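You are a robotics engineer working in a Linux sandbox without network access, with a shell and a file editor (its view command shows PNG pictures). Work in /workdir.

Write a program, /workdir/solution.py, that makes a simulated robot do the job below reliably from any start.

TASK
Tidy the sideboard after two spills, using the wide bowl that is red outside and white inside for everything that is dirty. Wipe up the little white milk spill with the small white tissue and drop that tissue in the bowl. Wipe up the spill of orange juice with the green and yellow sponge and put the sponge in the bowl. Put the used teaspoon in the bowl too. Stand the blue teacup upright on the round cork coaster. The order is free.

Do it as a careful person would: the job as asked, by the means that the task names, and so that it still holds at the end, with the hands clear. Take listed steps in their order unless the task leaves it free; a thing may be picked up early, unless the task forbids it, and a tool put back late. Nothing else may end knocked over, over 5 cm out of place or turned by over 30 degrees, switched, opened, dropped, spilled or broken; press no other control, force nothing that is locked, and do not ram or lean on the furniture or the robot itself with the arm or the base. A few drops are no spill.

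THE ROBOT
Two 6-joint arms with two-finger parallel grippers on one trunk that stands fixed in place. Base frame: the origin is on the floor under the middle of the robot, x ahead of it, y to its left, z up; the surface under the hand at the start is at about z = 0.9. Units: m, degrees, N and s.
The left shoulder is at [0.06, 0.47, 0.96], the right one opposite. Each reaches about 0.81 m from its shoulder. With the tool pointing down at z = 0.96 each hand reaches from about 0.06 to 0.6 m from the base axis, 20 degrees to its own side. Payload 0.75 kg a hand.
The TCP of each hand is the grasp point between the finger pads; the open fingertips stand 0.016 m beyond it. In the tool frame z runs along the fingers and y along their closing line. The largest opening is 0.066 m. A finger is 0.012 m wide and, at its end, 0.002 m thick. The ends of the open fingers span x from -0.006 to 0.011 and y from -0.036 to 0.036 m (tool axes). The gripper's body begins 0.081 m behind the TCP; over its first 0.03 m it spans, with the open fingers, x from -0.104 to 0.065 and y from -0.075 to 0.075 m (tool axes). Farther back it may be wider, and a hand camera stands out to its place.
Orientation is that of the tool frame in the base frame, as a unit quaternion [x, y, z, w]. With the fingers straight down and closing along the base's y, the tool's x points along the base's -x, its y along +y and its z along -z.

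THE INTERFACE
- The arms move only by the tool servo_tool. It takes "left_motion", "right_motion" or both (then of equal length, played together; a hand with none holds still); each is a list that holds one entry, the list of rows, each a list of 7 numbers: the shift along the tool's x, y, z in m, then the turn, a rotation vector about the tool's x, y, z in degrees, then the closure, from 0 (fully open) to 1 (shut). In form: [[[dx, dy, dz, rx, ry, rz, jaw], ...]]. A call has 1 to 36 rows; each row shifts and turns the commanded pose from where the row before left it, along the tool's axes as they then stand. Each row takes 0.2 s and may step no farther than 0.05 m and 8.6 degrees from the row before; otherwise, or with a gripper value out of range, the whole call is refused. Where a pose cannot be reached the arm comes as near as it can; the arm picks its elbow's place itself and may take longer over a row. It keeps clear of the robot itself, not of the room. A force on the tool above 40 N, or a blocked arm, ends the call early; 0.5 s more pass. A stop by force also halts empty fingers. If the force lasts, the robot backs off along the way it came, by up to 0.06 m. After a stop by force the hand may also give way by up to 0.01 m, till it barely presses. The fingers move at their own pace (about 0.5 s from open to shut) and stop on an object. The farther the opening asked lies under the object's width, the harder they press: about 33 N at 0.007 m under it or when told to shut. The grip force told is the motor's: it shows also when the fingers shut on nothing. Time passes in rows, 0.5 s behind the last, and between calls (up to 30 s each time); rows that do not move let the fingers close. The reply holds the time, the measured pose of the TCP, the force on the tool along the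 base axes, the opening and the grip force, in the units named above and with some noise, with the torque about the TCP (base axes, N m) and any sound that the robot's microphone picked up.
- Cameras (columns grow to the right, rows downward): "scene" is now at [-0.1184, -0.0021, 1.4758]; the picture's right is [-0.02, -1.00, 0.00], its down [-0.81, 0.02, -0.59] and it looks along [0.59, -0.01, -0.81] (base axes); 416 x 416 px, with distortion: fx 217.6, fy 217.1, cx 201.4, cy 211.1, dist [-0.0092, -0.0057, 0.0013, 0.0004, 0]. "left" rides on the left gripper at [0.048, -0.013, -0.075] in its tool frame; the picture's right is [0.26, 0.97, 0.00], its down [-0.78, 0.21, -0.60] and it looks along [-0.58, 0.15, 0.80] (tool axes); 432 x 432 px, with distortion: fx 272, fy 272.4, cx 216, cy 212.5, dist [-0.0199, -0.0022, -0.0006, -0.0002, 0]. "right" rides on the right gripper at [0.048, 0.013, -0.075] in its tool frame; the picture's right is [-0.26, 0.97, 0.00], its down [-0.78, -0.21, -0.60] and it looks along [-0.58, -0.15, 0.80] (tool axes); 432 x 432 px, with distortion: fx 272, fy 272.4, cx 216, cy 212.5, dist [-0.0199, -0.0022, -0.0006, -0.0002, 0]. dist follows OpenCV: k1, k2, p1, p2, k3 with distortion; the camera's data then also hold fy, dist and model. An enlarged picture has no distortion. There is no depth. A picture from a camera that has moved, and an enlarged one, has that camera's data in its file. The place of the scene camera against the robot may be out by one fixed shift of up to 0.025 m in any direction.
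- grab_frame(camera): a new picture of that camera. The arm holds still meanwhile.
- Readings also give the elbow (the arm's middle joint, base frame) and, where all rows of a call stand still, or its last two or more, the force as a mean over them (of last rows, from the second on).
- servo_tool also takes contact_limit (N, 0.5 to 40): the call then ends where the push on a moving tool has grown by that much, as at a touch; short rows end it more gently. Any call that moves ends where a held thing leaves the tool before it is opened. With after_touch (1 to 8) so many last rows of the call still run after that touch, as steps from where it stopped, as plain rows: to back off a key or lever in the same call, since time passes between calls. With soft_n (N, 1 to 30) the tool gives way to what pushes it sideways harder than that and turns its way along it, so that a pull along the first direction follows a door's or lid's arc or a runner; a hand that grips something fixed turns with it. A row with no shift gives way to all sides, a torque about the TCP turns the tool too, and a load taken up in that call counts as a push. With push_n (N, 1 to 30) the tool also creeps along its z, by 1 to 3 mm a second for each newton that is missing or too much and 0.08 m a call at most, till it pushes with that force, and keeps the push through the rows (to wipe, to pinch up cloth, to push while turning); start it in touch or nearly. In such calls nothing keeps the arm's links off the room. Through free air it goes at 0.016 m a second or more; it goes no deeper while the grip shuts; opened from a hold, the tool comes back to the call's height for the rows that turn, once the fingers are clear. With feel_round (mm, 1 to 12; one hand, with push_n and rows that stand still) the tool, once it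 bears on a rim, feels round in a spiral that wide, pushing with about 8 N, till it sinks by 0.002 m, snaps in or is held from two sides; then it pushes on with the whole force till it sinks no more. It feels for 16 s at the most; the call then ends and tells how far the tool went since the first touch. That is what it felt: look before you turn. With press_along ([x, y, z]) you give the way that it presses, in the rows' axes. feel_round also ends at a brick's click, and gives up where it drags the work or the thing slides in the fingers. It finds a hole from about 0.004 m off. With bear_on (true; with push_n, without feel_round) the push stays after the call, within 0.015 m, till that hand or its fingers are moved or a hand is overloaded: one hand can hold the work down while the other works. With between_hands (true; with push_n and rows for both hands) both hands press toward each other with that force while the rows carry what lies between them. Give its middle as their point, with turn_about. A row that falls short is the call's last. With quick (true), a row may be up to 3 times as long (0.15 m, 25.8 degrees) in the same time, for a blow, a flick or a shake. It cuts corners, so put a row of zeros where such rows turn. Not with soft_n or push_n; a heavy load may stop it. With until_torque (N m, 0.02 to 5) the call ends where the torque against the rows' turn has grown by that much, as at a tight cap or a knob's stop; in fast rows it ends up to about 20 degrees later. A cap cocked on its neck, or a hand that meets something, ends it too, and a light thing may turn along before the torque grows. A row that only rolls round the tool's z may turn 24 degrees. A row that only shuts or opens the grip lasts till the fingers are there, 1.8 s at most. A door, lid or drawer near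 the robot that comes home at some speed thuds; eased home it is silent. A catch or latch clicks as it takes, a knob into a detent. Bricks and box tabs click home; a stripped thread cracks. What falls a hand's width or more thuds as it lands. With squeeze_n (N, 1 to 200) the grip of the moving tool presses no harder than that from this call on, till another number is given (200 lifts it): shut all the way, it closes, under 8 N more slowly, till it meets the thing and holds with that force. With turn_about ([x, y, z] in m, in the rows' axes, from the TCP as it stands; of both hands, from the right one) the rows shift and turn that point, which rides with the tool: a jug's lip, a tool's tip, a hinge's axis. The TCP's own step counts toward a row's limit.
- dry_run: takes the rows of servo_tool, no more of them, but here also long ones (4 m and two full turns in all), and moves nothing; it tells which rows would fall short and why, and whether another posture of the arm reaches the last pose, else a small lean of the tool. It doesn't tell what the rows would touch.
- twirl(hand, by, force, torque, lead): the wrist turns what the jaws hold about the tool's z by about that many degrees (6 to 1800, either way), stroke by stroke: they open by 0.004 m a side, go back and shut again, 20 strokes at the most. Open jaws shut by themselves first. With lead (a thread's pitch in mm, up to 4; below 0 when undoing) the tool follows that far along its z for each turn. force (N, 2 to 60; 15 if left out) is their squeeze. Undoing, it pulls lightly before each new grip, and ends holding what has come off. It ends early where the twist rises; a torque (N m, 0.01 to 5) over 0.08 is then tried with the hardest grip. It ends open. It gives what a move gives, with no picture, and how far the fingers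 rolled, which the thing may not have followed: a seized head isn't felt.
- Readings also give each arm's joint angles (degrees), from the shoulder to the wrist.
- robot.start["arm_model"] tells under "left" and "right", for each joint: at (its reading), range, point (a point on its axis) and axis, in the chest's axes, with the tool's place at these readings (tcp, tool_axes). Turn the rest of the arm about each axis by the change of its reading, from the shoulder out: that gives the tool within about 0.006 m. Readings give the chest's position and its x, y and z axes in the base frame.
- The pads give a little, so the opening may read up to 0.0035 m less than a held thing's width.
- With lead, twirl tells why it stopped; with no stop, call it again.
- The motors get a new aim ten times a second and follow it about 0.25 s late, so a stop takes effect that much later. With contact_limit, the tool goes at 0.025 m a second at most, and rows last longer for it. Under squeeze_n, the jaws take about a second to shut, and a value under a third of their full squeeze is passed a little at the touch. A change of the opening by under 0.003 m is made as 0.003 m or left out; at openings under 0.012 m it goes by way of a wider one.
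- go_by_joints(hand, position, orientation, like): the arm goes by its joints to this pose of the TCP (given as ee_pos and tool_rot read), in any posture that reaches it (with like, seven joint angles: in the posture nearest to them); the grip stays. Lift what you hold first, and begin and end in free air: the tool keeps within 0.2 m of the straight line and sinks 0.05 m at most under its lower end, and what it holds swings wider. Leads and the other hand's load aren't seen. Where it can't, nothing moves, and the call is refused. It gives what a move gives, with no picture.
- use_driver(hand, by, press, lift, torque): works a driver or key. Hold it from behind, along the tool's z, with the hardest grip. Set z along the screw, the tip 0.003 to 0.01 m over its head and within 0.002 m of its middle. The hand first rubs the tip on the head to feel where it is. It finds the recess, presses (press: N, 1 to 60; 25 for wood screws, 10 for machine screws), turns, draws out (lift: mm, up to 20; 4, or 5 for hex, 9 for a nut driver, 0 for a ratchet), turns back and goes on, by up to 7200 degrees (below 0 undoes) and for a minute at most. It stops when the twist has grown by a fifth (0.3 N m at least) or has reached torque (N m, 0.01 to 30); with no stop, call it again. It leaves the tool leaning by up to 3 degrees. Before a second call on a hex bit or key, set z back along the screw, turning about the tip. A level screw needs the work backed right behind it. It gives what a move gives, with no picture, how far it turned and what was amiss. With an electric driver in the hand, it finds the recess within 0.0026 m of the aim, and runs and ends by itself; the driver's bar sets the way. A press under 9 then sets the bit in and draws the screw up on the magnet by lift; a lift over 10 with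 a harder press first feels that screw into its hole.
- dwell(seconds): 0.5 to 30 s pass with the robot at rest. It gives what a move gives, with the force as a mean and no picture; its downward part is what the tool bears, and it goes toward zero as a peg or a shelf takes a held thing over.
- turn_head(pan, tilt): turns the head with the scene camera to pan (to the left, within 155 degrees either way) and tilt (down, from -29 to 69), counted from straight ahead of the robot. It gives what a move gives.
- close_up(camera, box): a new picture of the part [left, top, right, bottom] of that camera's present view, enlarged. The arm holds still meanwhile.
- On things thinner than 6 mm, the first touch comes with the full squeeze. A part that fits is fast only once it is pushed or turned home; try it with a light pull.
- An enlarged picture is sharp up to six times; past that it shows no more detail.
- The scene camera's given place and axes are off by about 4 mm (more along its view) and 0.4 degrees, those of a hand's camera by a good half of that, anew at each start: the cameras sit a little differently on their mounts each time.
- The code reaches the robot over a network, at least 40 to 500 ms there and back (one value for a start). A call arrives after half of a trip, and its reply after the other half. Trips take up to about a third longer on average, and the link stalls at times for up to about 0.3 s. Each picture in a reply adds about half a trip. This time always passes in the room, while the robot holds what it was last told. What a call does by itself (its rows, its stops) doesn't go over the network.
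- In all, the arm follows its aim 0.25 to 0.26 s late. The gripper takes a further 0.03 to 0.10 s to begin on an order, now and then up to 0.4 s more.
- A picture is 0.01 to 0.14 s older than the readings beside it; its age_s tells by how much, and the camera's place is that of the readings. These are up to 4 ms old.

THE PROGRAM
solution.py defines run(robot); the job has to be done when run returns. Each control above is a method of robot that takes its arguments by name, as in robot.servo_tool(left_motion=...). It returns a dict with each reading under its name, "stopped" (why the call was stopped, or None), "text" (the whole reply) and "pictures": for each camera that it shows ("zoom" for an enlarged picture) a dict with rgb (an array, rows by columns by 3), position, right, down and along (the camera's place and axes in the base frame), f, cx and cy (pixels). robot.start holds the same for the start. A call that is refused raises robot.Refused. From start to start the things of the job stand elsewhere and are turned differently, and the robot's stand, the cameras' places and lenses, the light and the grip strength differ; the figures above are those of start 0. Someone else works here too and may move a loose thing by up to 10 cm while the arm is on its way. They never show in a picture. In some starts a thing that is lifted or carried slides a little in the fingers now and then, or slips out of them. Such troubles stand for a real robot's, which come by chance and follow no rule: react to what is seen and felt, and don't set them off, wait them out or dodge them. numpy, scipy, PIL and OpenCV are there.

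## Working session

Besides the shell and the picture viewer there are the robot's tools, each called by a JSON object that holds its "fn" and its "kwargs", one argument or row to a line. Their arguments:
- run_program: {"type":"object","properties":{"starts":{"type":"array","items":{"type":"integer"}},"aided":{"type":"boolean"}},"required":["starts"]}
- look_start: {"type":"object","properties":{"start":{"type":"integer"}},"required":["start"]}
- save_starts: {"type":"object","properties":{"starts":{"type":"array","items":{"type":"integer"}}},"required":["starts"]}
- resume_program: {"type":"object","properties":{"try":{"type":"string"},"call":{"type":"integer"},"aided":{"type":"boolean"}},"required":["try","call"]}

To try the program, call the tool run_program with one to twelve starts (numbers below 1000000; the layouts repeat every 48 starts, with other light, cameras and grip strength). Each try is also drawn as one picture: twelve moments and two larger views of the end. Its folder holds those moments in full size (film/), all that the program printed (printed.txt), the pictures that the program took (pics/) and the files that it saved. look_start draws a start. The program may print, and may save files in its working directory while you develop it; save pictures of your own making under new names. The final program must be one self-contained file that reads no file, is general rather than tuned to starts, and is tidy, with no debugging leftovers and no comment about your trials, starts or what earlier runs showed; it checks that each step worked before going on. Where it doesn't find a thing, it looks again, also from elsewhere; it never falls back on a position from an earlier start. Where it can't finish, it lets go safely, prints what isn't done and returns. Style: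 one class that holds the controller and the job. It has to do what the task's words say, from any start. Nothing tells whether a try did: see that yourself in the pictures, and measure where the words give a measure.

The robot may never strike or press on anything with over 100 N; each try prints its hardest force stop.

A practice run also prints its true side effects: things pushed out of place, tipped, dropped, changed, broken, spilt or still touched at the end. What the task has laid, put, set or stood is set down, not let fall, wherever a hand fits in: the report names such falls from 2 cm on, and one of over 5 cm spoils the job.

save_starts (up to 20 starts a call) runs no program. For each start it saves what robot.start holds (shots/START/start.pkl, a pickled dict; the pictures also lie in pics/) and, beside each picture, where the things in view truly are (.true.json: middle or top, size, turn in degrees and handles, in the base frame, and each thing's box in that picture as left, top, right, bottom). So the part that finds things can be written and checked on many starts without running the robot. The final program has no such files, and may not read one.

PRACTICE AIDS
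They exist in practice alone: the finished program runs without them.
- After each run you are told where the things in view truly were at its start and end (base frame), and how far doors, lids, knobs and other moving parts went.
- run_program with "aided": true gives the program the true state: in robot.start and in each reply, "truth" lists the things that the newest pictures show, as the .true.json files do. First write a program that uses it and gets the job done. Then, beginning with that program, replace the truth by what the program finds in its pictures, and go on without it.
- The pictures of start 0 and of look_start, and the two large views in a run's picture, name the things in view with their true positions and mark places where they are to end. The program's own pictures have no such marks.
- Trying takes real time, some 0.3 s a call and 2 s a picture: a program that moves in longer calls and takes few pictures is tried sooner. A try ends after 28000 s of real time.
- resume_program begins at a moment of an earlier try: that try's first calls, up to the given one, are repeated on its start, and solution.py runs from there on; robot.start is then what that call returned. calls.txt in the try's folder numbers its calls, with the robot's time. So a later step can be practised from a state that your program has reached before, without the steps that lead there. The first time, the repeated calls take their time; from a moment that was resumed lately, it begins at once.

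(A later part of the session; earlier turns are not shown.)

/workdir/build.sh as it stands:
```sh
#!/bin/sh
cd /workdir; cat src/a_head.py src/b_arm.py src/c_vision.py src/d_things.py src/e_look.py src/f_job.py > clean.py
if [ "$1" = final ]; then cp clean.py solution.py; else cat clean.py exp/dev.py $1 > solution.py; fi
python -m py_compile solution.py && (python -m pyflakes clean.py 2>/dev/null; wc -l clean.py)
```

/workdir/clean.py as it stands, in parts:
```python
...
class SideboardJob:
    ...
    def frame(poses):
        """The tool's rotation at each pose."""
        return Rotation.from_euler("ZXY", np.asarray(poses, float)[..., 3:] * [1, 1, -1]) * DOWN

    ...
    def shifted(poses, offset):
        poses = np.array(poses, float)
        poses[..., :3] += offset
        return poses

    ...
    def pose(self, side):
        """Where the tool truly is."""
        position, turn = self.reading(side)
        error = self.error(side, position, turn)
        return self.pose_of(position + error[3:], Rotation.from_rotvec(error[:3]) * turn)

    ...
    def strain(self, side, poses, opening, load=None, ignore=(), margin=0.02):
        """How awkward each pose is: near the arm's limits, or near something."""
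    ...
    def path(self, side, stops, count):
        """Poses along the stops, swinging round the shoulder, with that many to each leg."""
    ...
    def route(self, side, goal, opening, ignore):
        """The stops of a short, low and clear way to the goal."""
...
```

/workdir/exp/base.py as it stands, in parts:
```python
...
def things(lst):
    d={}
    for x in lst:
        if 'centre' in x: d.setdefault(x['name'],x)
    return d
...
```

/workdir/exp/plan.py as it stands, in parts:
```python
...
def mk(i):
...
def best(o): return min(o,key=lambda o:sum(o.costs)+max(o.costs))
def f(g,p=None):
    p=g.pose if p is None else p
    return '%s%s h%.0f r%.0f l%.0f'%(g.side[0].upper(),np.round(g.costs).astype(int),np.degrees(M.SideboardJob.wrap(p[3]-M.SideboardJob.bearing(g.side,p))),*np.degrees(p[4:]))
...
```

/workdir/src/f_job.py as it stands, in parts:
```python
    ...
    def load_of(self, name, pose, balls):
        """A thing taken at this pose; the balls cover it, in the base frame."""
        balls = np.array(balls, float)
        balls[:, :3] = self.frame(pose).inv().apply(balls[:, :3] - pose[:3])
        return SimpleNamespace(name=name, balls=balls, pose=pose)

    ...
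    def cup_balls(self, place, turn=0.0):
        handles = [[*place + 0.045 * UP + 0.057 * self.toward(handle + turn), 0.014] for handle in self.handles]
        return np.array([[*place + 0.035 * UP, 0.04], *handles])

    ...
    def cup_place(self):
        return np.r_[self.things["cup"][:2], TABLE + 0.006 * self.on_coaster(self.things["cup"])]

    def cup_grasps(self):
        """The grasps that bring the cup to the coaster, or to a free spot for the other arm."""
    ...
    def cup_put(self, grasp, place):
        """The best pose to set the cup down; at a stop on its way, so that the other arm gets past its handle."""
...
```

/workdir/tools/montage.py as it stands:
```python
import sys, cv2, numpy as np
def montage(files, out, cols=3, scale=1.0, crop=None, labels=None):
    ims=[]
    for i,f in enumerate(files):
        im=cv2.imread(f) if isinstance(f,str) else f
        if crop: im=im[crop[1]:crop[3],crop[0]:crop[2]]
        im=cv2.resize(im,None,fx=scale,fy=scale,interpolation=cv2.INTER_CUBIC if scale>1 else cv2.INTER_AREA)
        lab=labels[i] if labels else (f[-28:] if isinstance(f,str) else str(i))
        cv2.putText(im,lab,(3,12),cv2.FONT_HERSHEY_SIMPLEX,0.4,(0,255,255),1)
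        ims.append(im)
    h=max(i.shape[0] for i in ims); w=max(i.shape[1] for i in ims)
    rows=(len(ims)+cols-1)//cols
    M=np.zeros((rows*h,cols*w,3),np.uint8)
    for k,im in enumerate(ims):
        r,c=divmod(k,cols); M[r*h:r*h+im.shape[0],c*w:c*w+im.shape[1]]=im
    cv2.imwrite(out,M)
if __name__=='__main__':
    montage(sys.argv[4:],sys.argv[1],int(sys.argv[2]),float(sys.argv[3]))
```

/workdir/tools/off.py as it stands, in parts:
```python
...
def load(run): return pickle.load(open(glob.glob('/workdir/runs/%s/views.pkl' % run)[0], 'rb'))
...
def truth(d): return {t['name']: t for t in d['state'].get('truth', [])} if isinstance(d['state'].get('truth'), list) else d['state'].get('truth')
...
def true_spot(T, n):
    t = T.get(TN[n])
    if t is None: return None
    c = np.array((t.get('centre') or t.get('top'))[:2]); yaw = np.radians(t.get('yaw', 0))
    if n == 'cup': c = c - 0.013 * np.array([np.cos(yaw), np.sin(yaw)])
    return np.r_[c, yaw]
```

```bash
cd /workdir; cat exp/plan.py; cat exp/resume.py
```

```text
"""offline planning over the truth layouts"""
import sys,time; sys.path.insert(0,'/workdir/tools')
from off import *
from geo import truth_of
from scipy import ndimage
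d0=load('019_start9')[0]; DEG=M.DEG
def mk(i):
    T=truth_of(i); job=job_of(d0); tx=np.array(T['small tissue']['centre'][:2])
    job.front=tx[0]-0.189; job.back=job.front+M.TABLE_DEPTH; job.jugs=[tx+[.15,.72]]
    xs,ys=(M.CHART_ORIGIN[k]+M.CELL*np.arange(M.CHART_SIZE[k]) for k in(0,1))
    tall=(xs>job.back)[:,None]|((ys<tx[1]-0.2)[None]&(xs[:,None]>tx[0]+0.12+0.17*(ys[None]-tx[1]+0.2)))
    job.tall=M.CELL*(ndimage.distance_transform_edt(~tall)-ndimage.distance_transform_edt(tall))
    cs=[x for c in ('scene','left','right') for x in __import__('json').load(open(f'/workdir/shots/{i}/pics/000_{c}.true.json'))['things'] if x['name']=='coaster']
    T.setdefault('coaster',cs[0]) if cs else 0
    job.things={n:true_spot(T,n) for n in TN if TN[n] in T}; job.handles=[job.things['cup'][2]] if 'cup' in job.things else []
    job.things['tissue'][:2]+=[.006,0]
    disc=lambda c,r:SimpleNamespace(points=job.circle(c,r,0)[:,:2],middle=c)
    job.spills={'milk':disc(tx+[.112,.032],.022),'juice':disc(tx+[-.066,.455],.03)}
    return job
def best(o): return min(o,key=lambda o:sum(o.costs)+max(o.costs))
def f(g,p=None):
    p=g.pose if p is None else p
    return '%s%s h%.0f r%.0f l%.0f'%(g.side[0].upper(),np.round(g.costs).astype(int),np.degrees(M.SideboardJob.wrap(p[3]-M.SideboardJob.bearing(g.side,p))),*np.degrees(p[4:]))
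if __name__=='__main__':
  what=sys.argv[1].split(',')
  for i in eval(sys.argv[2]):
    job=mk(i); o=['%2d'%i]; t=time.process_time()
    if 'spoon' in job.things:
        if 'spoon' in what: g=best(job.spoon_grasps()); o.append('spoon '+f(g)+' o%.0f'%(g.opening*1e3))
        del job.things['spoon']
    if 'tissue' in what:
        g=best(job.tissue_grasps()); o.append('tis '+f(g)+' wipe r%.0f l%.0f'%tuple(np.degrees(job.tissue_strokes(g.side,job.spills['milk'].points)[0][0,4:])))
    del job.things['tissue']; job.wiped.add('milk')
    if 'sponge' in job.things:
        if 'sponge' in what:
            g=best(job.sponge_grasps()); p=job.sponge_into_bowl(g.side,job.load_of('sponge',g.inside,job.sponge_balls()),g.end)[0]; o.append('spg '+f(g)+' e%d put r%.0f l%.0f z%.3f'%(g.end,*np.degrees(p[4:]),p[2]))
        del job.things['sponge']
    if 'cup' in what and 'cup' in job.things and 'coaster' in job.things: g=best(job.cup_grasps()); o.append('cup '+f(g)+(' relay%s'%g.relay[:2].round(2) if g.relay is not None else ''))
    print(' | '.join(o),'%.0fs'%(time.process_time()-t),flush=True)

def restore(job, run_name, n):
    D = pickle.load(open('/workdir/runs/%s/views.pkl' % run_name, 'rb'))
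    d = [d for d in D if d['n'] <= n][-1]
    job.errors, job.things, job.whites = dict(d['errors']), dict(d['things']), dict(d['whites'])
    job.wiped, job.binned, job.handles = set(d['wiped']), set(d['binned']), list(d['handles'])
    job.handled = set('bowl cup coaster sponge spoon tissue'.split())
    w = [d for d in D if d['cam'] == 'scene' and 'dist' in d['pic']][-1]
    job.wide = _view(job, dict(w['pic'], rgb=cv2.imdecode(w['pic']['rgb'], 1)), 'scene'); job.wide.hidden[:] = False; job.wide.hidden[int(job.wide.lens[1, 2]) + 90:] = True
    job.map_room(job.wide)
    return D
def snap(job, cam, tag):
    r = job.call('grab_frame', camera=cam); cv2.imwrite('snap_%s.png' % tag, r['pictures'][cam]['rgb'][..., ::-1])
    say(tag, [(t['name'], t['centre'], t.get('yaw')) for t in r.get('truth', []) if t['name'] in ('small tissue', 'sponge', 'teaspoon', 'teacup', 'noodle bowl')])
def run(robot):
    job = SideboardJob(robot)
    try: experiment(job)
    except BaseException: say(traceback.format_exc()); raise
    finally: pickle.dump(DUMP, open('views.pkl', 'wb'))
```

```bash
cd /workdir && cat tools/off.py; cat tools/geo.py | head -40; ls shots | tr '\n' ' '; ls runs | tail -60 | tr '\n' ' '
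```

```text
"""offline replay helpers"""
import pickle, sys, glob, importlib.util, numpy as np, cv2
from types import SimpleNamespace
sys.path.insert(0, '/workdir/tools')
from montage import montage
np.set_printoptions(suppress=True, linewidth=200, precision=3)
spec = importlib.util.spec_from_file_location('clean', '/workdir/clean.py'); M = importlib.util.module_from_spec(spec); spec.loader.exec_module(M)
def load(run): return pickle.load(open(glob.glob('/workdir/runs/%s/views.pkl' % run)[0], 'rb'))
def job_of(d, job=None):
    if job is None: job = M.SideboardJob(SimpleNamespace(start=d['state']))
    job.state = dict(d['state']); job.errors = dict(d['errors']); job.things = dict(d['things']); job.whites = dict(d.get('whites', {})); job.wiped = set(d.get('wiped', ())); job.handles = list(d.get('handles', ())); job.level = dict(d.get('level', dict(left=0., right=0.)))
    return job
def view_of(job, d):
    p = dict(d['pic']); p['rgb'] = cv2.imdecode(p['rgb'], 1)
    return job.view_of(p, d['cam'])
def bgr(x): return np.ascontiguousarray(np.uint8(np.clip(x, 0, 255))[..., ::-1])
def truth(d): return {t['name']: t for t in d['state'].get('truth', [])} if isinstance(d['state'].get('truth'), list) else d['state'].get('truth')
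TN = {'bowl': 'noodle bowl', 'cup': 'teacup', 'coaster': 'coaster', 'sponge': 'sponge', 'spoon': 'teaspoon', 'tissue': 'small tissue'}
def true_spot(T, n):
    t = T.get(TN[n])
    if t is None: return None
    c = np.array((t.get('centre') or t.get('top'))[:2]); yaw = np.radians(t.get('yaw', 0))
    if n == 'cup': c = c - 0.013 * np.array([np.cos(yaw), np.sin(yaw)])
    return np.r_[c, yaw]
import numpy as np, json, pickle, cv2
from scipy.spatial.transform import Rotation as Rot
from scipy.optimize import least_squares
def cam_R(p): return np.array([p['right'],p['down'],p['along']],float).T
def project(p,X,R=None,t=None):
    R=cam_R(p) if R is None else R; t=np.array(p['position']) if t is None else t
    d=(np.atleast_2d(X)-t)@R
    x,y=d[:,0]/d[:,2],d[:,1]/d[:,2]
    k1,k2,p1,p2,k3=p.get('dist',[0]*5)
    r2=x*x+y*y; s=1+k1*r2+k2*r2*r2
    xd=x*s+2*p1*x*y+p2*(r2+2*x*x); yd=y*s+p1*(r2+2*y*y)+2*p2*x*y
    return np.c_[p['cx']+p['f']*xd,p['cy']+p.get('fy',p['f'])*yd]
def circle(c,r,z,n=90):
    a=np.linspace(0,2*np.pi,n,endpoint=False)
    return np.c_[c[0]+r*np.cos(a),c[1]+r*np.sin(a),np.full(n,z)]
def load(f):
    p=json.load(open(f+'.json')); p['rgb']=cv2.imread(f+'.png')[:,:,::-1].copy()
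    for k in('position','right','down','along'): p[k]=np.array(p[k])
    return p
def things(lst):
    d={}
    for x in lst:
        if 'centre' in x: d.setdefault(x['name'],x)
    return d
def truth_of(i):
    d={}
    for c in ['scene','left','right']:
        for k,v in things(json.load(open(f'/workdir/shots/{i}/pics/000_{c}.true.json'))['things']).items(): d.setdefault(k,v)
    return d
def draw_truth(p,d,scale=2,R=None,t=None):
    im=cv2.resize(p['rgb'][:,:,::-1],None,fx=scale,fy=scale,interpolation=cv2.INTER_CUBIC).copy()
    def poly(X):
        uv=(project(p,X,R,t)+0.5)*scale-0.5
        cv2.polylines(im,[np.round(uv*16).astype(np.int32)],True,(0,255,255),1,cv2.LINE_AA,4)
    if 'noodle bowl' in d: poly(circle(d['noodle bowl']['centre'],0.0945,0.985))
    if 'coaster' in d: poly(circle(d['coaster']['centre'],0.05,0.906))
    if 'sponge' in d:
        c=np.array(d['sponge']['corners']); c[:,2]=0.932; poly(c)
    if 'teacup' in d:
        y=np.radians(d['teacup']['yaw']); c=np.array(d['teacup']['centre'][:2])-0.013*np.array([np.cos(y),np.sin(y)])
0 1 10 11 12 13 14 15 16 17 18 19 2 20 21 22 23 24 25 26 27 28 29 3 30 31 32 33 34 35 36 37 38 39 4 5 6 7 8 9 035_start166 035_start172 035_start176 035_start192 035_start214 035_start262 036_start193 036_start195 036_start196 036_start198 036_start199 036_start201 036_start202 036_start203 036_start206 036_start207 036_start223 036_start310 037_start121 037_start132 037_start149 037_start150 037_start224 037_start358 037_start52 037_start65 037_start69 037_start79 037_start85 037_start97 038_start485 038_start486 038_start502 038_start511 039_start40 039_start41 039_start42 039_start43 039_start44 039_start45 039_start46 039_start47 040_start43 041_start43 042_start43 043_start43 044_start43 045_start43 046_start138 046_start139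 046_start186 046_start187 046_start88 046_start89 046_start90 046_start91 046_start92 046_start93 046_start94 046_start95 
```

```bash
cd /workdir && for d in runs/0{33,35,36,37,46}_*; do echo "$(basename $d): $(grep -A3 'take .* cup' $d/log.txt | grep -E 'take|travel' | sed -E 's/.*#([0-9]+) (take|travel) ([lr]).*@\[([0-9. -]+) h.*/\2 \3 \4/' | tr '\n' ';')"; done; grep -l "slipped" runs/0*/log.txt | while read f; do echo $f $(grep slipped $f | sed -E 's/.*\(.(the [a-z]+).*/\1/' | tr '\n' ','); done
```

```text
033_start144: take r 0.285 -0.319 0.995;travel r 0.556 0.001 0.986;
033_start146: take r 0.279 -0.188 0.984;travel r 0.273 -0.094 0.971;take l 0.278 -0.095 0.971;travel l 0.583 0.118 1.001;
033_start148: take r 0.371 -0.266 0.990;travel r 0.343 -0.066 0.969;take l 0.269 -0.057 0.988;travel l 0.561 0.177 0.994;
033_start152: take r 0.377 -0.243 0.986;travel r 0.341 -0.103 0.987;take l 0.265 -0.092 0.981;travel l 0.552 0.100 0.991;
033_start156: take l 0.237 -0.150 0.974;travel l 0.519 0.075 0.994;
033_start160: take r 0.327 -0.202 0.988;travel r 0.279 -0.063 0.986;take l 0.277 -0.092 0.981;travel l 0.514 0.145 0.993;
033_start162: take r 0.343 -0.198 0.985;travel r 0.272 -0.065 0.983;take l 0.273 -0.090 0.979;travel l 0.486 0.129 0.999;
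033_start166: take r 0.295 -0.439 0.997;travel r 0.556 -0.129 0.999;
033_start170: take r 0.323 -0.296 0.993;travel r 0.339 -0.142 0.988;take l 0.260 -0.126 0.988;travel l 0.550 0.106 0.994;
033_start174: take r 0.319 -0.200 0.988;travel r 0.281 -0.098 0.986;take l 0.324 -0.082 0.975;travel l 0.584 0.119 0.992;
033_start177: take r 0.310 -0.272 0.993;travel r 0.339 -0.148 0.986;take l 0.278 -0.128 0.973;travel l 0.523 0.159 0.998;
033_start179: take r 0.247 -0.193 0.988;travel r 0.279 -0.064 0.983;take l 0.268 -0.084 0.981;travel l 0.531 0.095 0.992;
035_start166: 
035_start172: 
035_start176: 
035_start192: 
035_start214: 
035_start262: 
036_start193: take r 0.366 -0.204 0.982;travel r 0.327 -0.086 0.969;take l 0.340 -0.009 0.979;travel l 0.671 0.259 0.990;
036_start195: take r 0.372 -0.192 0.986;travel r 0.281 -0.061 0.989;take l 0.272 -0.093 0.979;travel l 0.542 0.118 0.983;
036_start196: take r 0.371 -0.263 0.987;travel r 0.342 -0.104 0.988;take l 0.268 -0.063 0.981;travel l 0.557 0.195 0.994;
036_start198: take l 0.371 -0.097 0.968;travel l 0.598 0.219 1.001;
036_start199: take r 0.342 -0.206 0.985;travel r 0.329 -0.064 0.984;take l 0.328 -0.101 0.972;travel l 0.621 0.174 0.990;
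036_start201: take r 0.264 -0.206 0.989;travel r 0.267 -0.079 0.973;take l 0.269 -0.094 0.973;travel l 0.566 0.075 0.991;
036_start202: take r 0.291 -0.202 0.986;travel r 0.277 -0.059 0.982;take l 0.344 -0.093 0.975;travel l 0.545 0.146 0.985;
036_start203: take l 0.315 -0.123 0.981;travel l 0.592 0.253 1.000;
036_start206: take r 0.348 -0.238 0.985; 444.3 #292 !! travel: RuntimeError('the cup slipped out of the hand');take l 0.337 -0.099 0.974;travel l 0.611 0.139 0.990;
036_start207: take l 0.238 -0.115 0.984;travel l 0.536 0.189 0.998;
036_start223: take l 0.317 -0.080 0.985;travel l 0.605 0.283 1.000;
036_start310: take r 0.298 -0.437 0.997;travel r 0.568 -0.124 0.998;
037_start121: take l 0.249 -0.084 0.973;travel l 0.590 0.213 0.991;
037_start132: take r 0.391 -0.363 0.995;travel r 0.574 -0.089 0.996;
037_start149: take r 0.262 -0.269 0.995;travel r 0.534 -0.035 0.992;
037_start150: take l 0.372 -0.100 0.969;travel l 0.600 0.214 0.998;
037_start224: take r 0.387 -0.260 0.986;travel r 0.320 -0.101 0.977;take l 0.321 -0.105 0.976;travel l 0.547 0.085 0.992;
037_start358: take r 0.289 -0.440 0.994;travel r 0.562 -0.127 0.999;
037_start52: take r 0.368 -0.264 0.988;travel r 0.340 -0.064 0.984;take l 0.266 -0.057 0.988;travel l 0.558 0.193 0.999;
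037_start65: take l 0.329 -0.147 0.972;travel l 0.506 0.177 0.999;
037_start69: take r 0.371 -0.307 0.989;travel r 0.381 -0.149 0.990;take l 0.309 -0.146 0.971;travel l 0.535 0.104 0.992;take l 0.588 0.118 0.987;travel l 0.598 0.129 0.990;
037_start79: take l 0.355 -0.099 0.971;travel l 0.619 0.279 0.997;
037_start85: take l 0.355 -0.092 0.975;travel l 0.599 0.248 0.990;
037_start97: take r 0.368 -0.203 0.983;travel r 0.327 -0.073 0.968;take l 0.327 -0.094 0.979;travel l 0.617 0.212 0.993;
046_start138: take r 0.304 -0.366 0.993;travel r 0.344 -0.156 0.991;take l 0.268 -0.181 0.972;travel l 0.524 0.040 0.994;
046_start139: take r 0.322 -0.366 0.994;travel r 0.563 -0.009 0.985;
046_start186: take r 0.313 -0.358 0.996;travel r 0.579 0.006 0.991;
046_start187: take r 0.322 -0.360 0.997;travel r 0.557 0.000 0.988;
046_start88: take r 0.341 -0.467 0.995;travel r 0.588 -0.118 0.994;
046_start89: take r 0.309 -0.296 0.991;travel r 0.280 -0.132 0.993;take l 0.264 -0.174 0.966;travel l 0.571 0.104 0.993;
046_start90: take r 0.387 -0.355 0.993;travel r 0.582 0.004 0.993;travel r 0.604 -0.124 0.965;
046_start91: take r 0.319 -0.366 0.995;travel r 0.557 -0.002 0.993;take l 0.572 0.079 0.985;travel l 0.565 0.074 0.968;
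046_start92: take r 0.323 -0.353 0.995;travel r 0.574 -0.040 0.999;
046_start93: take r 0.348 -0.357 0.995;travel r 0.532 -0.031 0.995;take l 0.519 0.040 0.989;travel l 0.572 0.142 0.970;
046_start94: take r 0.356 -0.307 0.990;travel r 0.319 -0.160 0.978;take l 0.269 -0.131 0.971;travel l 0.514 0.114 0.998;
046_start95: take r 0.309 -0.233 0.981;travel r 0.345 -0.103 0.980;take l 0.269 -0.092 0.978; 600.1 #351 !! travel: RuntimeError('the cup slipped out of the hand');
runs/015_start9/log.txt the spoon,
runs/036_start206/log.txt the cup,
runs/046_start95/log.txt the spoon,the cup,
```

```bash
cd /workdir && cat > exp/cuproute.py <<'EOF'
import sys; sys.path.insert(0,'/workdir/exp')
from plan import *
def setpose(job,side,p):
    job.errors={k:0*v for k,v in job.errors.items()}; job.level={s:0. for s in job.level}
    job.state[side+'_ee_pos']=p[:3]; job.state[side+'_tool_rot']=job.frame(p).as_quat()
for i in eval(sys.argv[1]):
    job=mk(i); job.errors={k:0*v for k,v in job.errors.items()}
    if not('cup' in job.things and 'coaster' in job.things): continue
    for n in('spoon','tissue','sponge'): job.things.pop(n,None)
    o=['%2d'%i]
    for leg in range(3):
        g=best(job.cup_grasps()); side=g.side
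        job.load[side]=job.load_of('cup',g.pose,job.cup_balls(job.cup_place())); del job.things['cup']
        place=np.r_[job.things['coaster'][:2],M.TABLE+.006] if g.relay is None else g.relay
        p=job.cup_put(g,place)
        setpose(job,side,job.shifted(g.pose,.035*M.UP))
        w=job.route(side,job.shifted(p,.04*M.UP),.003,('coaster',)); P=job.path(side,w,20)
        st=np.linalg.norm(np.diff(P[:,:3],axis=0),axis=1); h=P[1:,2]-.95
        o.append(f(g)+' len%.2f hi%.2f max%.3f s%.0f'%(st.sum(),st[h>.055].sum(),h.max(),job.strain(side,P,.003,job.load[side],('coaster',),.05).max()))
        job.load[side]=None; job.things['cup']=place*[1,1,0]; job.handles=[hh+p[3]-g.pose[3] for hh in job.handles]
        if g.relay is None: break
    print(' | '.join(o),flush=True)
EOF
nproc; (python exp/cuproute.py "range(0,10)" > /tmp/a0 & python exp/cuproute.py "range(10,20)" >/tmp/a1 & python exp/cuproute.py "range(20,30)" >/tmp/a2 & python exp/cuproute.py "range(30,40)" >/tmp/a3; wait); cat /tmp/a[0-3]
```

```text
2
 0 | R[12 16] h-44 r8 l50 len0.57 hi0.51 max0.165 s5
 1 | R[ 0  0  7  7 22] h-2 r-8 l0 len0.13 hi0.00 max0.040 s1 | L[7 7] h-15 r8 l40 len0.67 hi0.63 max0.165 s11
 2 | R[ 0  0  4  7 22] h-2 r-8 l0 len0.10 hi0.00 max0.040 s7 | L[4 7] h-11 r8 l30 len0.63 hi0.59 max0.165 s12
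 3 | R[ 0  0  6  4 22] h-2 r-8 l0 len0.17 hi0.00 max0.040 s1 | L[6 4] h9 r8 l30 len0.60 hi0.56 max0.165 s5
 4 | R[ 0  0  2  5 22] h6 r8 l0 len0.21 hi0.00 max0.040 s6 | L[2 5] h-2 r8 l20 len0.65 hi0.61 max0.165 s8
 5 | R[7 9] h-14 r-8 l40 len0.47 hi0.41 max0.165 s1
 6 | L[10  7] h21 r-8 l40 len0.56 hi0.52 max0.115 s1
 7 | R[ 0  0  5  8 22] h8 r8 l0 len0.23 hi0.00 max0.040 s7 | L[7 7] h5 r8 l40 len0.67 hi0.63 max0.165 s11
 8 | R[ 0  0  7  8 22] h5 r8 l0 len0.15 hi0.00 max0.040 s2 | L[7 8] h6 r8 l40 len0.58 hi0.54 max0.165 s6
 9 | R[ 0  0  7  9 22] h-2 r-8 l0 len0.22 hi0.00 max0.040 s9 | L[7 9] h-1 r8 l40 len0.60 hi0.56 max0.165 s11
10 | R[ 0  0  4  4 22] h-9 r-8 l0 len0.15 hi0.00 max0.040 s1 | L[4 4] h-1 r8 l30 len0.61 hi0.57 max0.165 s11
11 | L[7 7] h-17 r8 l40 len0.70 hi0.66 max0.165 s5
12 | L[11  8] h-16 r8 l40 len0.62 hi0.58 max0.165 s2
13 | R[ 0  0 18  7 22] h7 r8 l0 len0.18 hi0.00 max0.040 s5 | L[15 11] h2 r8 l50 len0.78 hi0.76 max0.235 s12
14 | R[ 0  0  7  8 22] h10 r8 l0 len0.12 hi0.00 max0.040 s11 | L[7 8] h6 r8 l40 len0.58 hi0.54 max0.165 s15
15 | L[4 4] h-17 r8 l30 len0.67 hi0.63 max0.165 s1
16 | R[ 0  0  4  5 22] h-5 r-8 l0 len0.16 hi0.00 max0.040 s0 | L[4 5] h-1 r8 l30 len0.58 hi0.55 max0.165 s2
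17 | R[ 0  0  2  3 22] h-8 r-8 l0 len0.14 hi0.00 max0.040 s0 | L[2 3] h73 r-8 l10 len0.57 hi0.53 max0.165 s1
18 | R[ 0  0  6  5 22] h8 r8 l0 len0.24 hi0.00 max0.040 s7 | L[6 5] h9 r8 l30 len0.46 hi0.43 max0.115 s8
19 | L[11 11] h-25 r8 l50 len0.55 hi0.52 max0.115 s7
20 | R[ 0  0  4  4 22] h8 r8 l0 len0.23 hi0.00 max0.040 s9 | L[4 4] h-1 r8 l30 len0.61 hi0.58 max0.165 s12
21 | R[ 0  0 11 16 22] h3 r8 l0 len0.17 hi0.00 max0.040 s2 | L[11 16] h6 r8 l50 len0.47 hi0.45 max0.115 s7
22 | R[4 6] h13 r8 l30 len0.50 hi0.47 max0.075 s8
23 | R[ 0  0 10  7 22] h11 r8 l0 len0.26 hi0.00 max0.040 s16 | L[10  7] h11 r8 l40 len0.43 hi0.40 max0.075 s17
24 | R[ 0  0  4  5 22] h8 r8 l0 len0.19 hi0.00 max0.040 s3 | L[4 5] h-1 r8 l30 len0.58 hi0.55 max0.165 s4
25 | L[4 4] h2 r8 l30 len0.62 hi0.59 max0.115 s17
26 | R[ 0  0  7  7 22] h8 r8 l0 len0.22 hi0.00 max0.040 s5 | L[7 7] h1 r8 l40 len0.64 hi0.60 max0.165 s10
27 | R[ 0  0 18  7 22] h-12 r-8 l0 len0.24 hi0.00 max0.040 s5 | L[15 11] h2 r8 l50 len0.77 hi0.74 max0.235 s12
28 | R[ 0  0 15 12 22] h-13 r-8 l0 len0.22 hi0.00 max0.040 s5 | L[15 12] h2 r8 l50 len0.48 hi0.45 max0.115 s14
29 | R[ 0  0  7 13 22] h-10 r-8 l0 len0.16 hi0.00 max0.040 s2 | L[ 7 13] h1 r8 l40 len0.56 hi0.53 max0.165 s9
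30 | R[ 0  0  8  7 22] h-6 r-8 l0 len0.12 hi0.00 max0.040 s0 | L[8 7] h44 r-8 l40 len0.59 hi0.55 max0.165 s1
31 | L[4 4] h15 r-8 l30 len0.61 hi0.58 max0.115 s8
32 | R[ 0  0  7 14 22] h7 r8 l0 len0.18 hi0.00 max0.040 s12 | L[ 7 14] h5 r8 l40 len0.56 hi0.52 max0.165 s15
33 | R[ 0  0  7  7 22] h3 r8 l0 len0.15 hi0.00 max0.040 s2 | L[7 7] h1 r8 l40 len0.63 hi0.59 max0.165 s9
34 | R[8 9] h71 r8 l40 len0.49 hi0.44 max0.165 s12
35 | R[ 0  0  4  4 22] h-7 r-8 l0 len0.17 hi0.00 max0.040 s1 | L[4 4] h-1 r8 l30 len0.57 hi0.54 max0.165 s4
36 | R[8 7] h33 r-8 l40 len0.54 hi0.48 max0.115 s9
37 | L[8 7] h-22 r8 l40 len0.58 hi0.54 max0.115 s13
38 | R[ 0  0 18  7 22] h-3 r-8 l0 len0.19 hi0.00 max0.040 s5 | L[15 11] h2 r8 l50 len0.77 hi0.75 max0.235 s12
39 | R[ 0  0  4  4 22] h-9 r-8 l0 len0.15 hi0.00 max0.040 s0 | L[4 4] h-1 r8 l30 len0.65 hi0.61 max0.165 s8
```

```bash
cd /workdir && grep -n -E 'in_place|reach_for|overview|take|touch' runs/046_start93/log.txt | head -30 | cut -c1-230; python - <<'EOF'
import sys; sys.path.insert(0,'/workdir/tools')
from off import *
D=load('046_start93')
for d in D[:60]:
    T=truth(d)
    if T and 'teaspoon' in T: print(d['n'],d['cam'],true_spot(T,'spoon'),d['things'].get('spoon'))
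EOF
```

```text
4:  16.6 #14 overview  -> spoon[0.506 0.292 1.222] tissue[ 0.401 -0.19 ] milk[ 0.508 -0.156]14 juice[0.326 0.267]29
33:  89.0 #67 overview  -> spoon[0.509 0.3   1.222] tissue[ 0.409 -0.181] milk[ 0.514 -0.144]13 juice[0.331 0.274]29
38: 104.8 #76 in_place  -> False spoon
42: 111.3 #81 overview  -> spoon[0.585 0.354 1.222] tissue[ 0.409 -0.18 ] milk[ 0.514 -0.144]13 juice[0.331 0.274]29
47: 126.3 #90 in_place  -> False spoon
51: 133.0 #95 overview  -> spoon[0.585 0.354 1.222] tissue[ 0.409 -0.18 ] milk[ 0.514 -0.144]13 juice[0.331 0.274]29
56: 148.4 #104 in_place  -> False spoon
57: 148.4 #104 reach_for spoon  -> {side=left end=1 opening=0.045 pose=[0.577 0.335 0.919 h61 r0 l40] costs=(2.566, 1.103)} cpu14.0
60: 158.5 #113 touch left [0.577 0.335 0.919 h61 r0 l40] ->  @[0.576 0.335 0.920 h61 r0 l40] g0.0451 F[-15.   9.  -0.] level -0.0009
62: 163.8 #116 take left spoon 200 ((0.553, 0.293, 0.908, 0.014), (0.568, 0.319, 0.908, 0.014), (0.597, 0.372, 0.908, 0.014), (0.611, 0.398, 0.908, 0.014)) ->  @[0.574 0.335 0.953 h61 r3 l40] g0.0053 F[ 2. -1. -8.]
76: 199.0 #140 overview  -> tissue[ 0.409 -0.18 ] milk[ 0.514 -0.144]13 juice[0.331 0.274]29
81: 215.3 #149 in_place  -> True tissue
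82: 215.3 #149 reach_for tissue  -> {side=right opening=0.050 pose=[0.409 -0.180 0.916 h45 r0 l0] costs=(0.093, 0.487, 1.516)}
85: 225.3 #158 touch right [0.409 -0.180 0.916 h45 r0 l0] ->  @[0.409 -0.181 0.917 h45 r0 l-0] g0.0501 F[-3. -1. -0.] level 0.0012
88: 236.3 #162 take right tissue 200 ((0.409, -0.180, 0.890, 0.040)) ->  @[0.408 -0.184 0.956 h45 r0 l-2] g0.0017 F[-0. -0. -9.]
119: 313.4 #214 overview  ->  juice[0.331 0.274]29
124: 332.0 #223 in_place  -> True sponge
125: 332.0 #223 reach_for sponge  -> {side=left end=1 opening=0.059 pose=[0.248 0.177 0.924 h308 r0 l10] inside=[0.265 0.154 0.924 h308 r0 l10] costs=(5.690, 3.503, 0.030)} cpu4.6
128: 341.1 #231 touch left [0.248 0.177 0.917 h308 r0 l10] ->  @[0.246 0.181 0.918 h-52 r0 l9] g0.0591 F[-3.  8. -3.] level -0.0013
134: 357.8 #243 take left sponge 200 ((0.289, 0.141, 0.916, 0.045)) ->  @[0.267 0.153 0.968 h-52 r0 l8] g0.0109 F[  1.  -2. -10.]
164: 428.8 #292 overview  ->  
169: 444.5 #301 in_place  -> True cup
170: 444.5 #301 reach_for cup  -> {side=right grip=(right, 1, 0.698) opening=0.040 pose=[0.351 -0.357 0.950 h350 r8 l40] relay=[0.504 0.    0.9  ] costs=(7.548, 7.571, 7.191, 6.964, 22)} cpu4.9
174: 457.0 #309 take right cup 25 arr(3, 4) ->  @[0.348 -0.357 0.995 h-10 r7 l39] g0.0050 F[  2.   1. -11.]
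184: 486.2 #328 overview  ->  
189: 502.4 #337 in_place  -> True cup
190: 502.4 #337 reach_for cup  -> {side=left grip=(left, -1, 0.524) opening=0.040 pose=[0.520 0.038 0.950 h330 r-8 l30] relay=None costs=(8.026, 4.028)}
194: 513.7 #344 take left cup 25 arr(3, 4) ->  @[0.519 0.040 0.989 h-30 r-8 l29] g0.0045 F[-12.  12.  -8.]
204: 535.5 #362 overview  ->  
5 scene [0.52  0.298 1.292] None
8 scene [0.52  0.298 1.292] None
11 scene [0.52  0.298 1.292] None
14 scene [0.52  0.298 1.292] None
18 scene [0.52  0.298 1.292] [0.506 0.292 1.222]
20 left [0.52  0.298 1.292] [0.506 0.292 1.222]
24 scene [0.52  0.298 1.292] [0.506 0.292 1.222]
26 left [0.52  0.298 1.292] [0.506 0.292 1.222]
30 scene [0.52  0.298 1.292] [0.506 0.292 1.222]
32 left [0.52  0.298 1.292] [0.506 0.292 1.222]
36 scene [0.52  0.298 1.292] [0.506 0.292 1.222]
38 left [0.52  0.298 1.292] [0.506 0.292 1.222]
43 scene [0.52  0.298 1.292] [0.506 0.292 1.222]
45 right [0.52  0.298 1.292] [0.506 0.292 1.222]
49 scene [0.52  0.298 1.292] [0.506 0.292 1.222]
51 right [0.52  0.298 1.292] [0.506 0.292 1.222]
55 scene [0.52  0.298 1.292] [0.506 0.292 1.222]
57 right [0.52  0.298 1.292] [0.506 0.292 1.222]
61 scene [0.52  0.298 1.292] [0.506 0.292 1.222]
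63 right [0.52  0.298 1.292] [0.506 0.292 1.222]
67 scene [0.52  0.298 1.292] [0.506 0.292 1.222]
71 scene [0.52  0.298 1.292] [0.509 0.3   1.222]
73 left [0.52  0.298 1.292] [0.509 0.3   1.222]
76 left [0.595 0.343 1.292] [0.509 0.3   1.222]
81 scene [0.595 0.343 1.292] [0.509 0.3   1.222]
85 scene [0.595 0.343 1.292] [0.585 0.354 1.222]
87 left [0.595 0.343 1.292] [0.585 0.354 1.222]
90 left [0.595 0.343 1.292] [0.585 0.354 1.222]
95 scene [0.595 0.343 1.292] [0.585 0.354 1.222]
99 scene [0.595 0.343 1.292] [0.585 0.354 1.222]
101 left [0.595 0.343 1.292] [0.585 0.354 1.222]
104 left [0.595 0.343 1.292] [0.585 0.354 1.222]
120 scene [ 0.294  0.043 -0.506] None
132 scene [ 0.309  0.007 -0.506] None
140 scene [ 0.31   0.007 -0.506] None
144 scene [ 0.31   0.007 -0.506] None
146 right [ 0.31   0.007 -0.506] None
149 right [ 0.31   0.007 -0.506] None
187 scene [ 0.31   0.007 -0.506] None
191 scene [ 0.31   0.007 -0.506] None
202 scene [ 0.31   0.007 -0.506] None
206 right [ 0.31   0.007 -0.506] None
209 right [ 0.31   0.007 -0.506] None
214 scene [ 0.31   0.007 -0.506] None
218 scene [ 0.31   0.007 -0.506] None
220 left [ 0.31   0.007 -0.506] None
223 left [ 0.31   0.007 -0.506] None
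265 scene [ 0.31   0.007 -0.506] None
269 scene [ 0.31   0.007 -0.506] None
278 scene [ 0.309  0.005 -0.471] None
283 left [ 0.306  0.005 -0.489] None
286 left [ 0.306  0.005 -0.489] None
292 scene [ 0.306  0.005 -0.489] None
296 scene [ 0.306  0.005 -0.489] None
298 right [ 0.306  0.005 -0.489] None
301 right [ 0.306  0.005 -0.489] None
313 scene [ 0.306  0.005 -0.489] None
328 scene [ 0.306  0.005 -0.489] None
332 scene [ 0.306  0.005 -0.489] None
334 left [ 0.306  0.005 -0.489] None
```

```bash
cd /workdir && sed -n '/take left spoon\|take right spoon/,/clear_spoon/p' runs/046_start88/log.txt | cut -c1-200; python tools/bowl.py 046 | cut -c1-200; cat tools/bowl.py
```

```text
 125.6 #103 take left spoon 200 ((0.460, 0.129, 0.908, 0.014), (0.472, 0.156, 0.908, 0.014), (0.496, 0.212, 0.908, 0.014), (0.507, 0.239, 0.908, 0.014)) ->  @[0.477 0.173 0.950 h65 r-10 l42] g0.0053 F
 133.7 #104 travel left [0.327 -0.023 1.081 h255 r30 l20] ->  @[0.328 -0.023 1.080 h-105 r30 l19] g0.0053 F[ 2. -2.  6.]
 133.7 #107 survey  -> bowl[ 0.352 -0.116] cup[ 0.333 -0.431] sponge[0.276 0.049 0.063] H[173.] 
 136.6 #108 line left [0.360 -0.085 1.026 h255 r30 l20] ->  @[0.358 -0.082 1.020 h-106 r30 l18] g0.0053 F[-10.  21.  -4.]
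 138.9 #110 line left [0.360 -0.085 0.983 h255 r30 l20] 0.010 ->  @[0.362 -0.089 0.982 h-105 r31 l21] g0.0053 F[ 3. -5.  7.]
 143.4 #115 descend left [0.360 -0.085 0.971 h255 r30 l20] ->  @[0.357 -0.083 0.971 h-105 r29 l20] g0.0019 F[-10.  18.  -2.]
 143.4 #118 survey  -> bowl[ 0.352 -0.116] coaster[ 0.572 -0.077] cup[ 0.333 -0.431] sponge[0.276 0.049 0.065] H[173.] 
 148.6 #120 line left [0.349 -0.071 0.992 h-105 r29 l20] 0.008 ->  @[0.350 -0.072 0.974 h-106 r27 l18] g0.0216 F[ 13. -23.   2.]
 151.0 #121 lift left 0.090 ->  @[0.331 -0.039 1.045 h-107 r25 l16] g0.0218 F[ 10. -22.   4.]
 151.0 #121 let_go left 0.022 (0, 0, -0.025) ->  @[0.331 -0.039 1.045 h-107 r25 l16] g0.0218 F[ 10. -22.   4.]
 152.7 #122 into_bowl left  0.110  -> 
 152.7 #122 clear_spoon  ->  cpu9.8
046_start88 107 118 [5. 0. 0. 9.] binned [] {'left': 'spoon', 'right': None} descend l[0.357 -0.083 0.971 h-105 r29 l20]
046_start88 118 127 [2. 1. 0. 4.] binned ['spoon'] {'left': None, 'right': None} travel l[0.171 0.657 1.157 h59 r-1 l0]
import sys; sys.path.insert(0,'tools')
from off import *
import re
for run in sorted(sum((glob.glob('runs/%s*'%p) for p in sys.argv[1:]),[])):
    name=run.split('/')[-1]; D=load(name); L=open(run+'/log.txt').read().split('\n'); last=None
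    for d in D:
        T=truth(d)
        if 'noodle bowl' not in T: continue
        x=np.r_[T['noodle bowl']['centre'],T['noodle bowl']['yaw']]
        if last is not None and (np.abs(x-last)[:2].max()>.002 or abs((x[3]-last[3]+180)%360-180)>2):
            ls=[l for l in L if re.match(r'\s*[\d.]+ #(\d+) (descend|line|travel|lift)',l) and ln<int(re.search(r'#(\d+)',l).group(1))<=d['n']]
            print(name,ln,d['n'],(x-last)*[1e3,1e3,1e3,1],'binned',sorted(d['binned']),d['load'], ' | '.join(re.sub(r'.*#\d+ (\w+) (\w).*@(\[[^]]*\]).*',r'\1 \2\3',l) for l in ls[-1:]))
        last=x; ln=d['n']
```

```bash
cd /workdir && ./build.sh
```

```text
1549 clean.py
```

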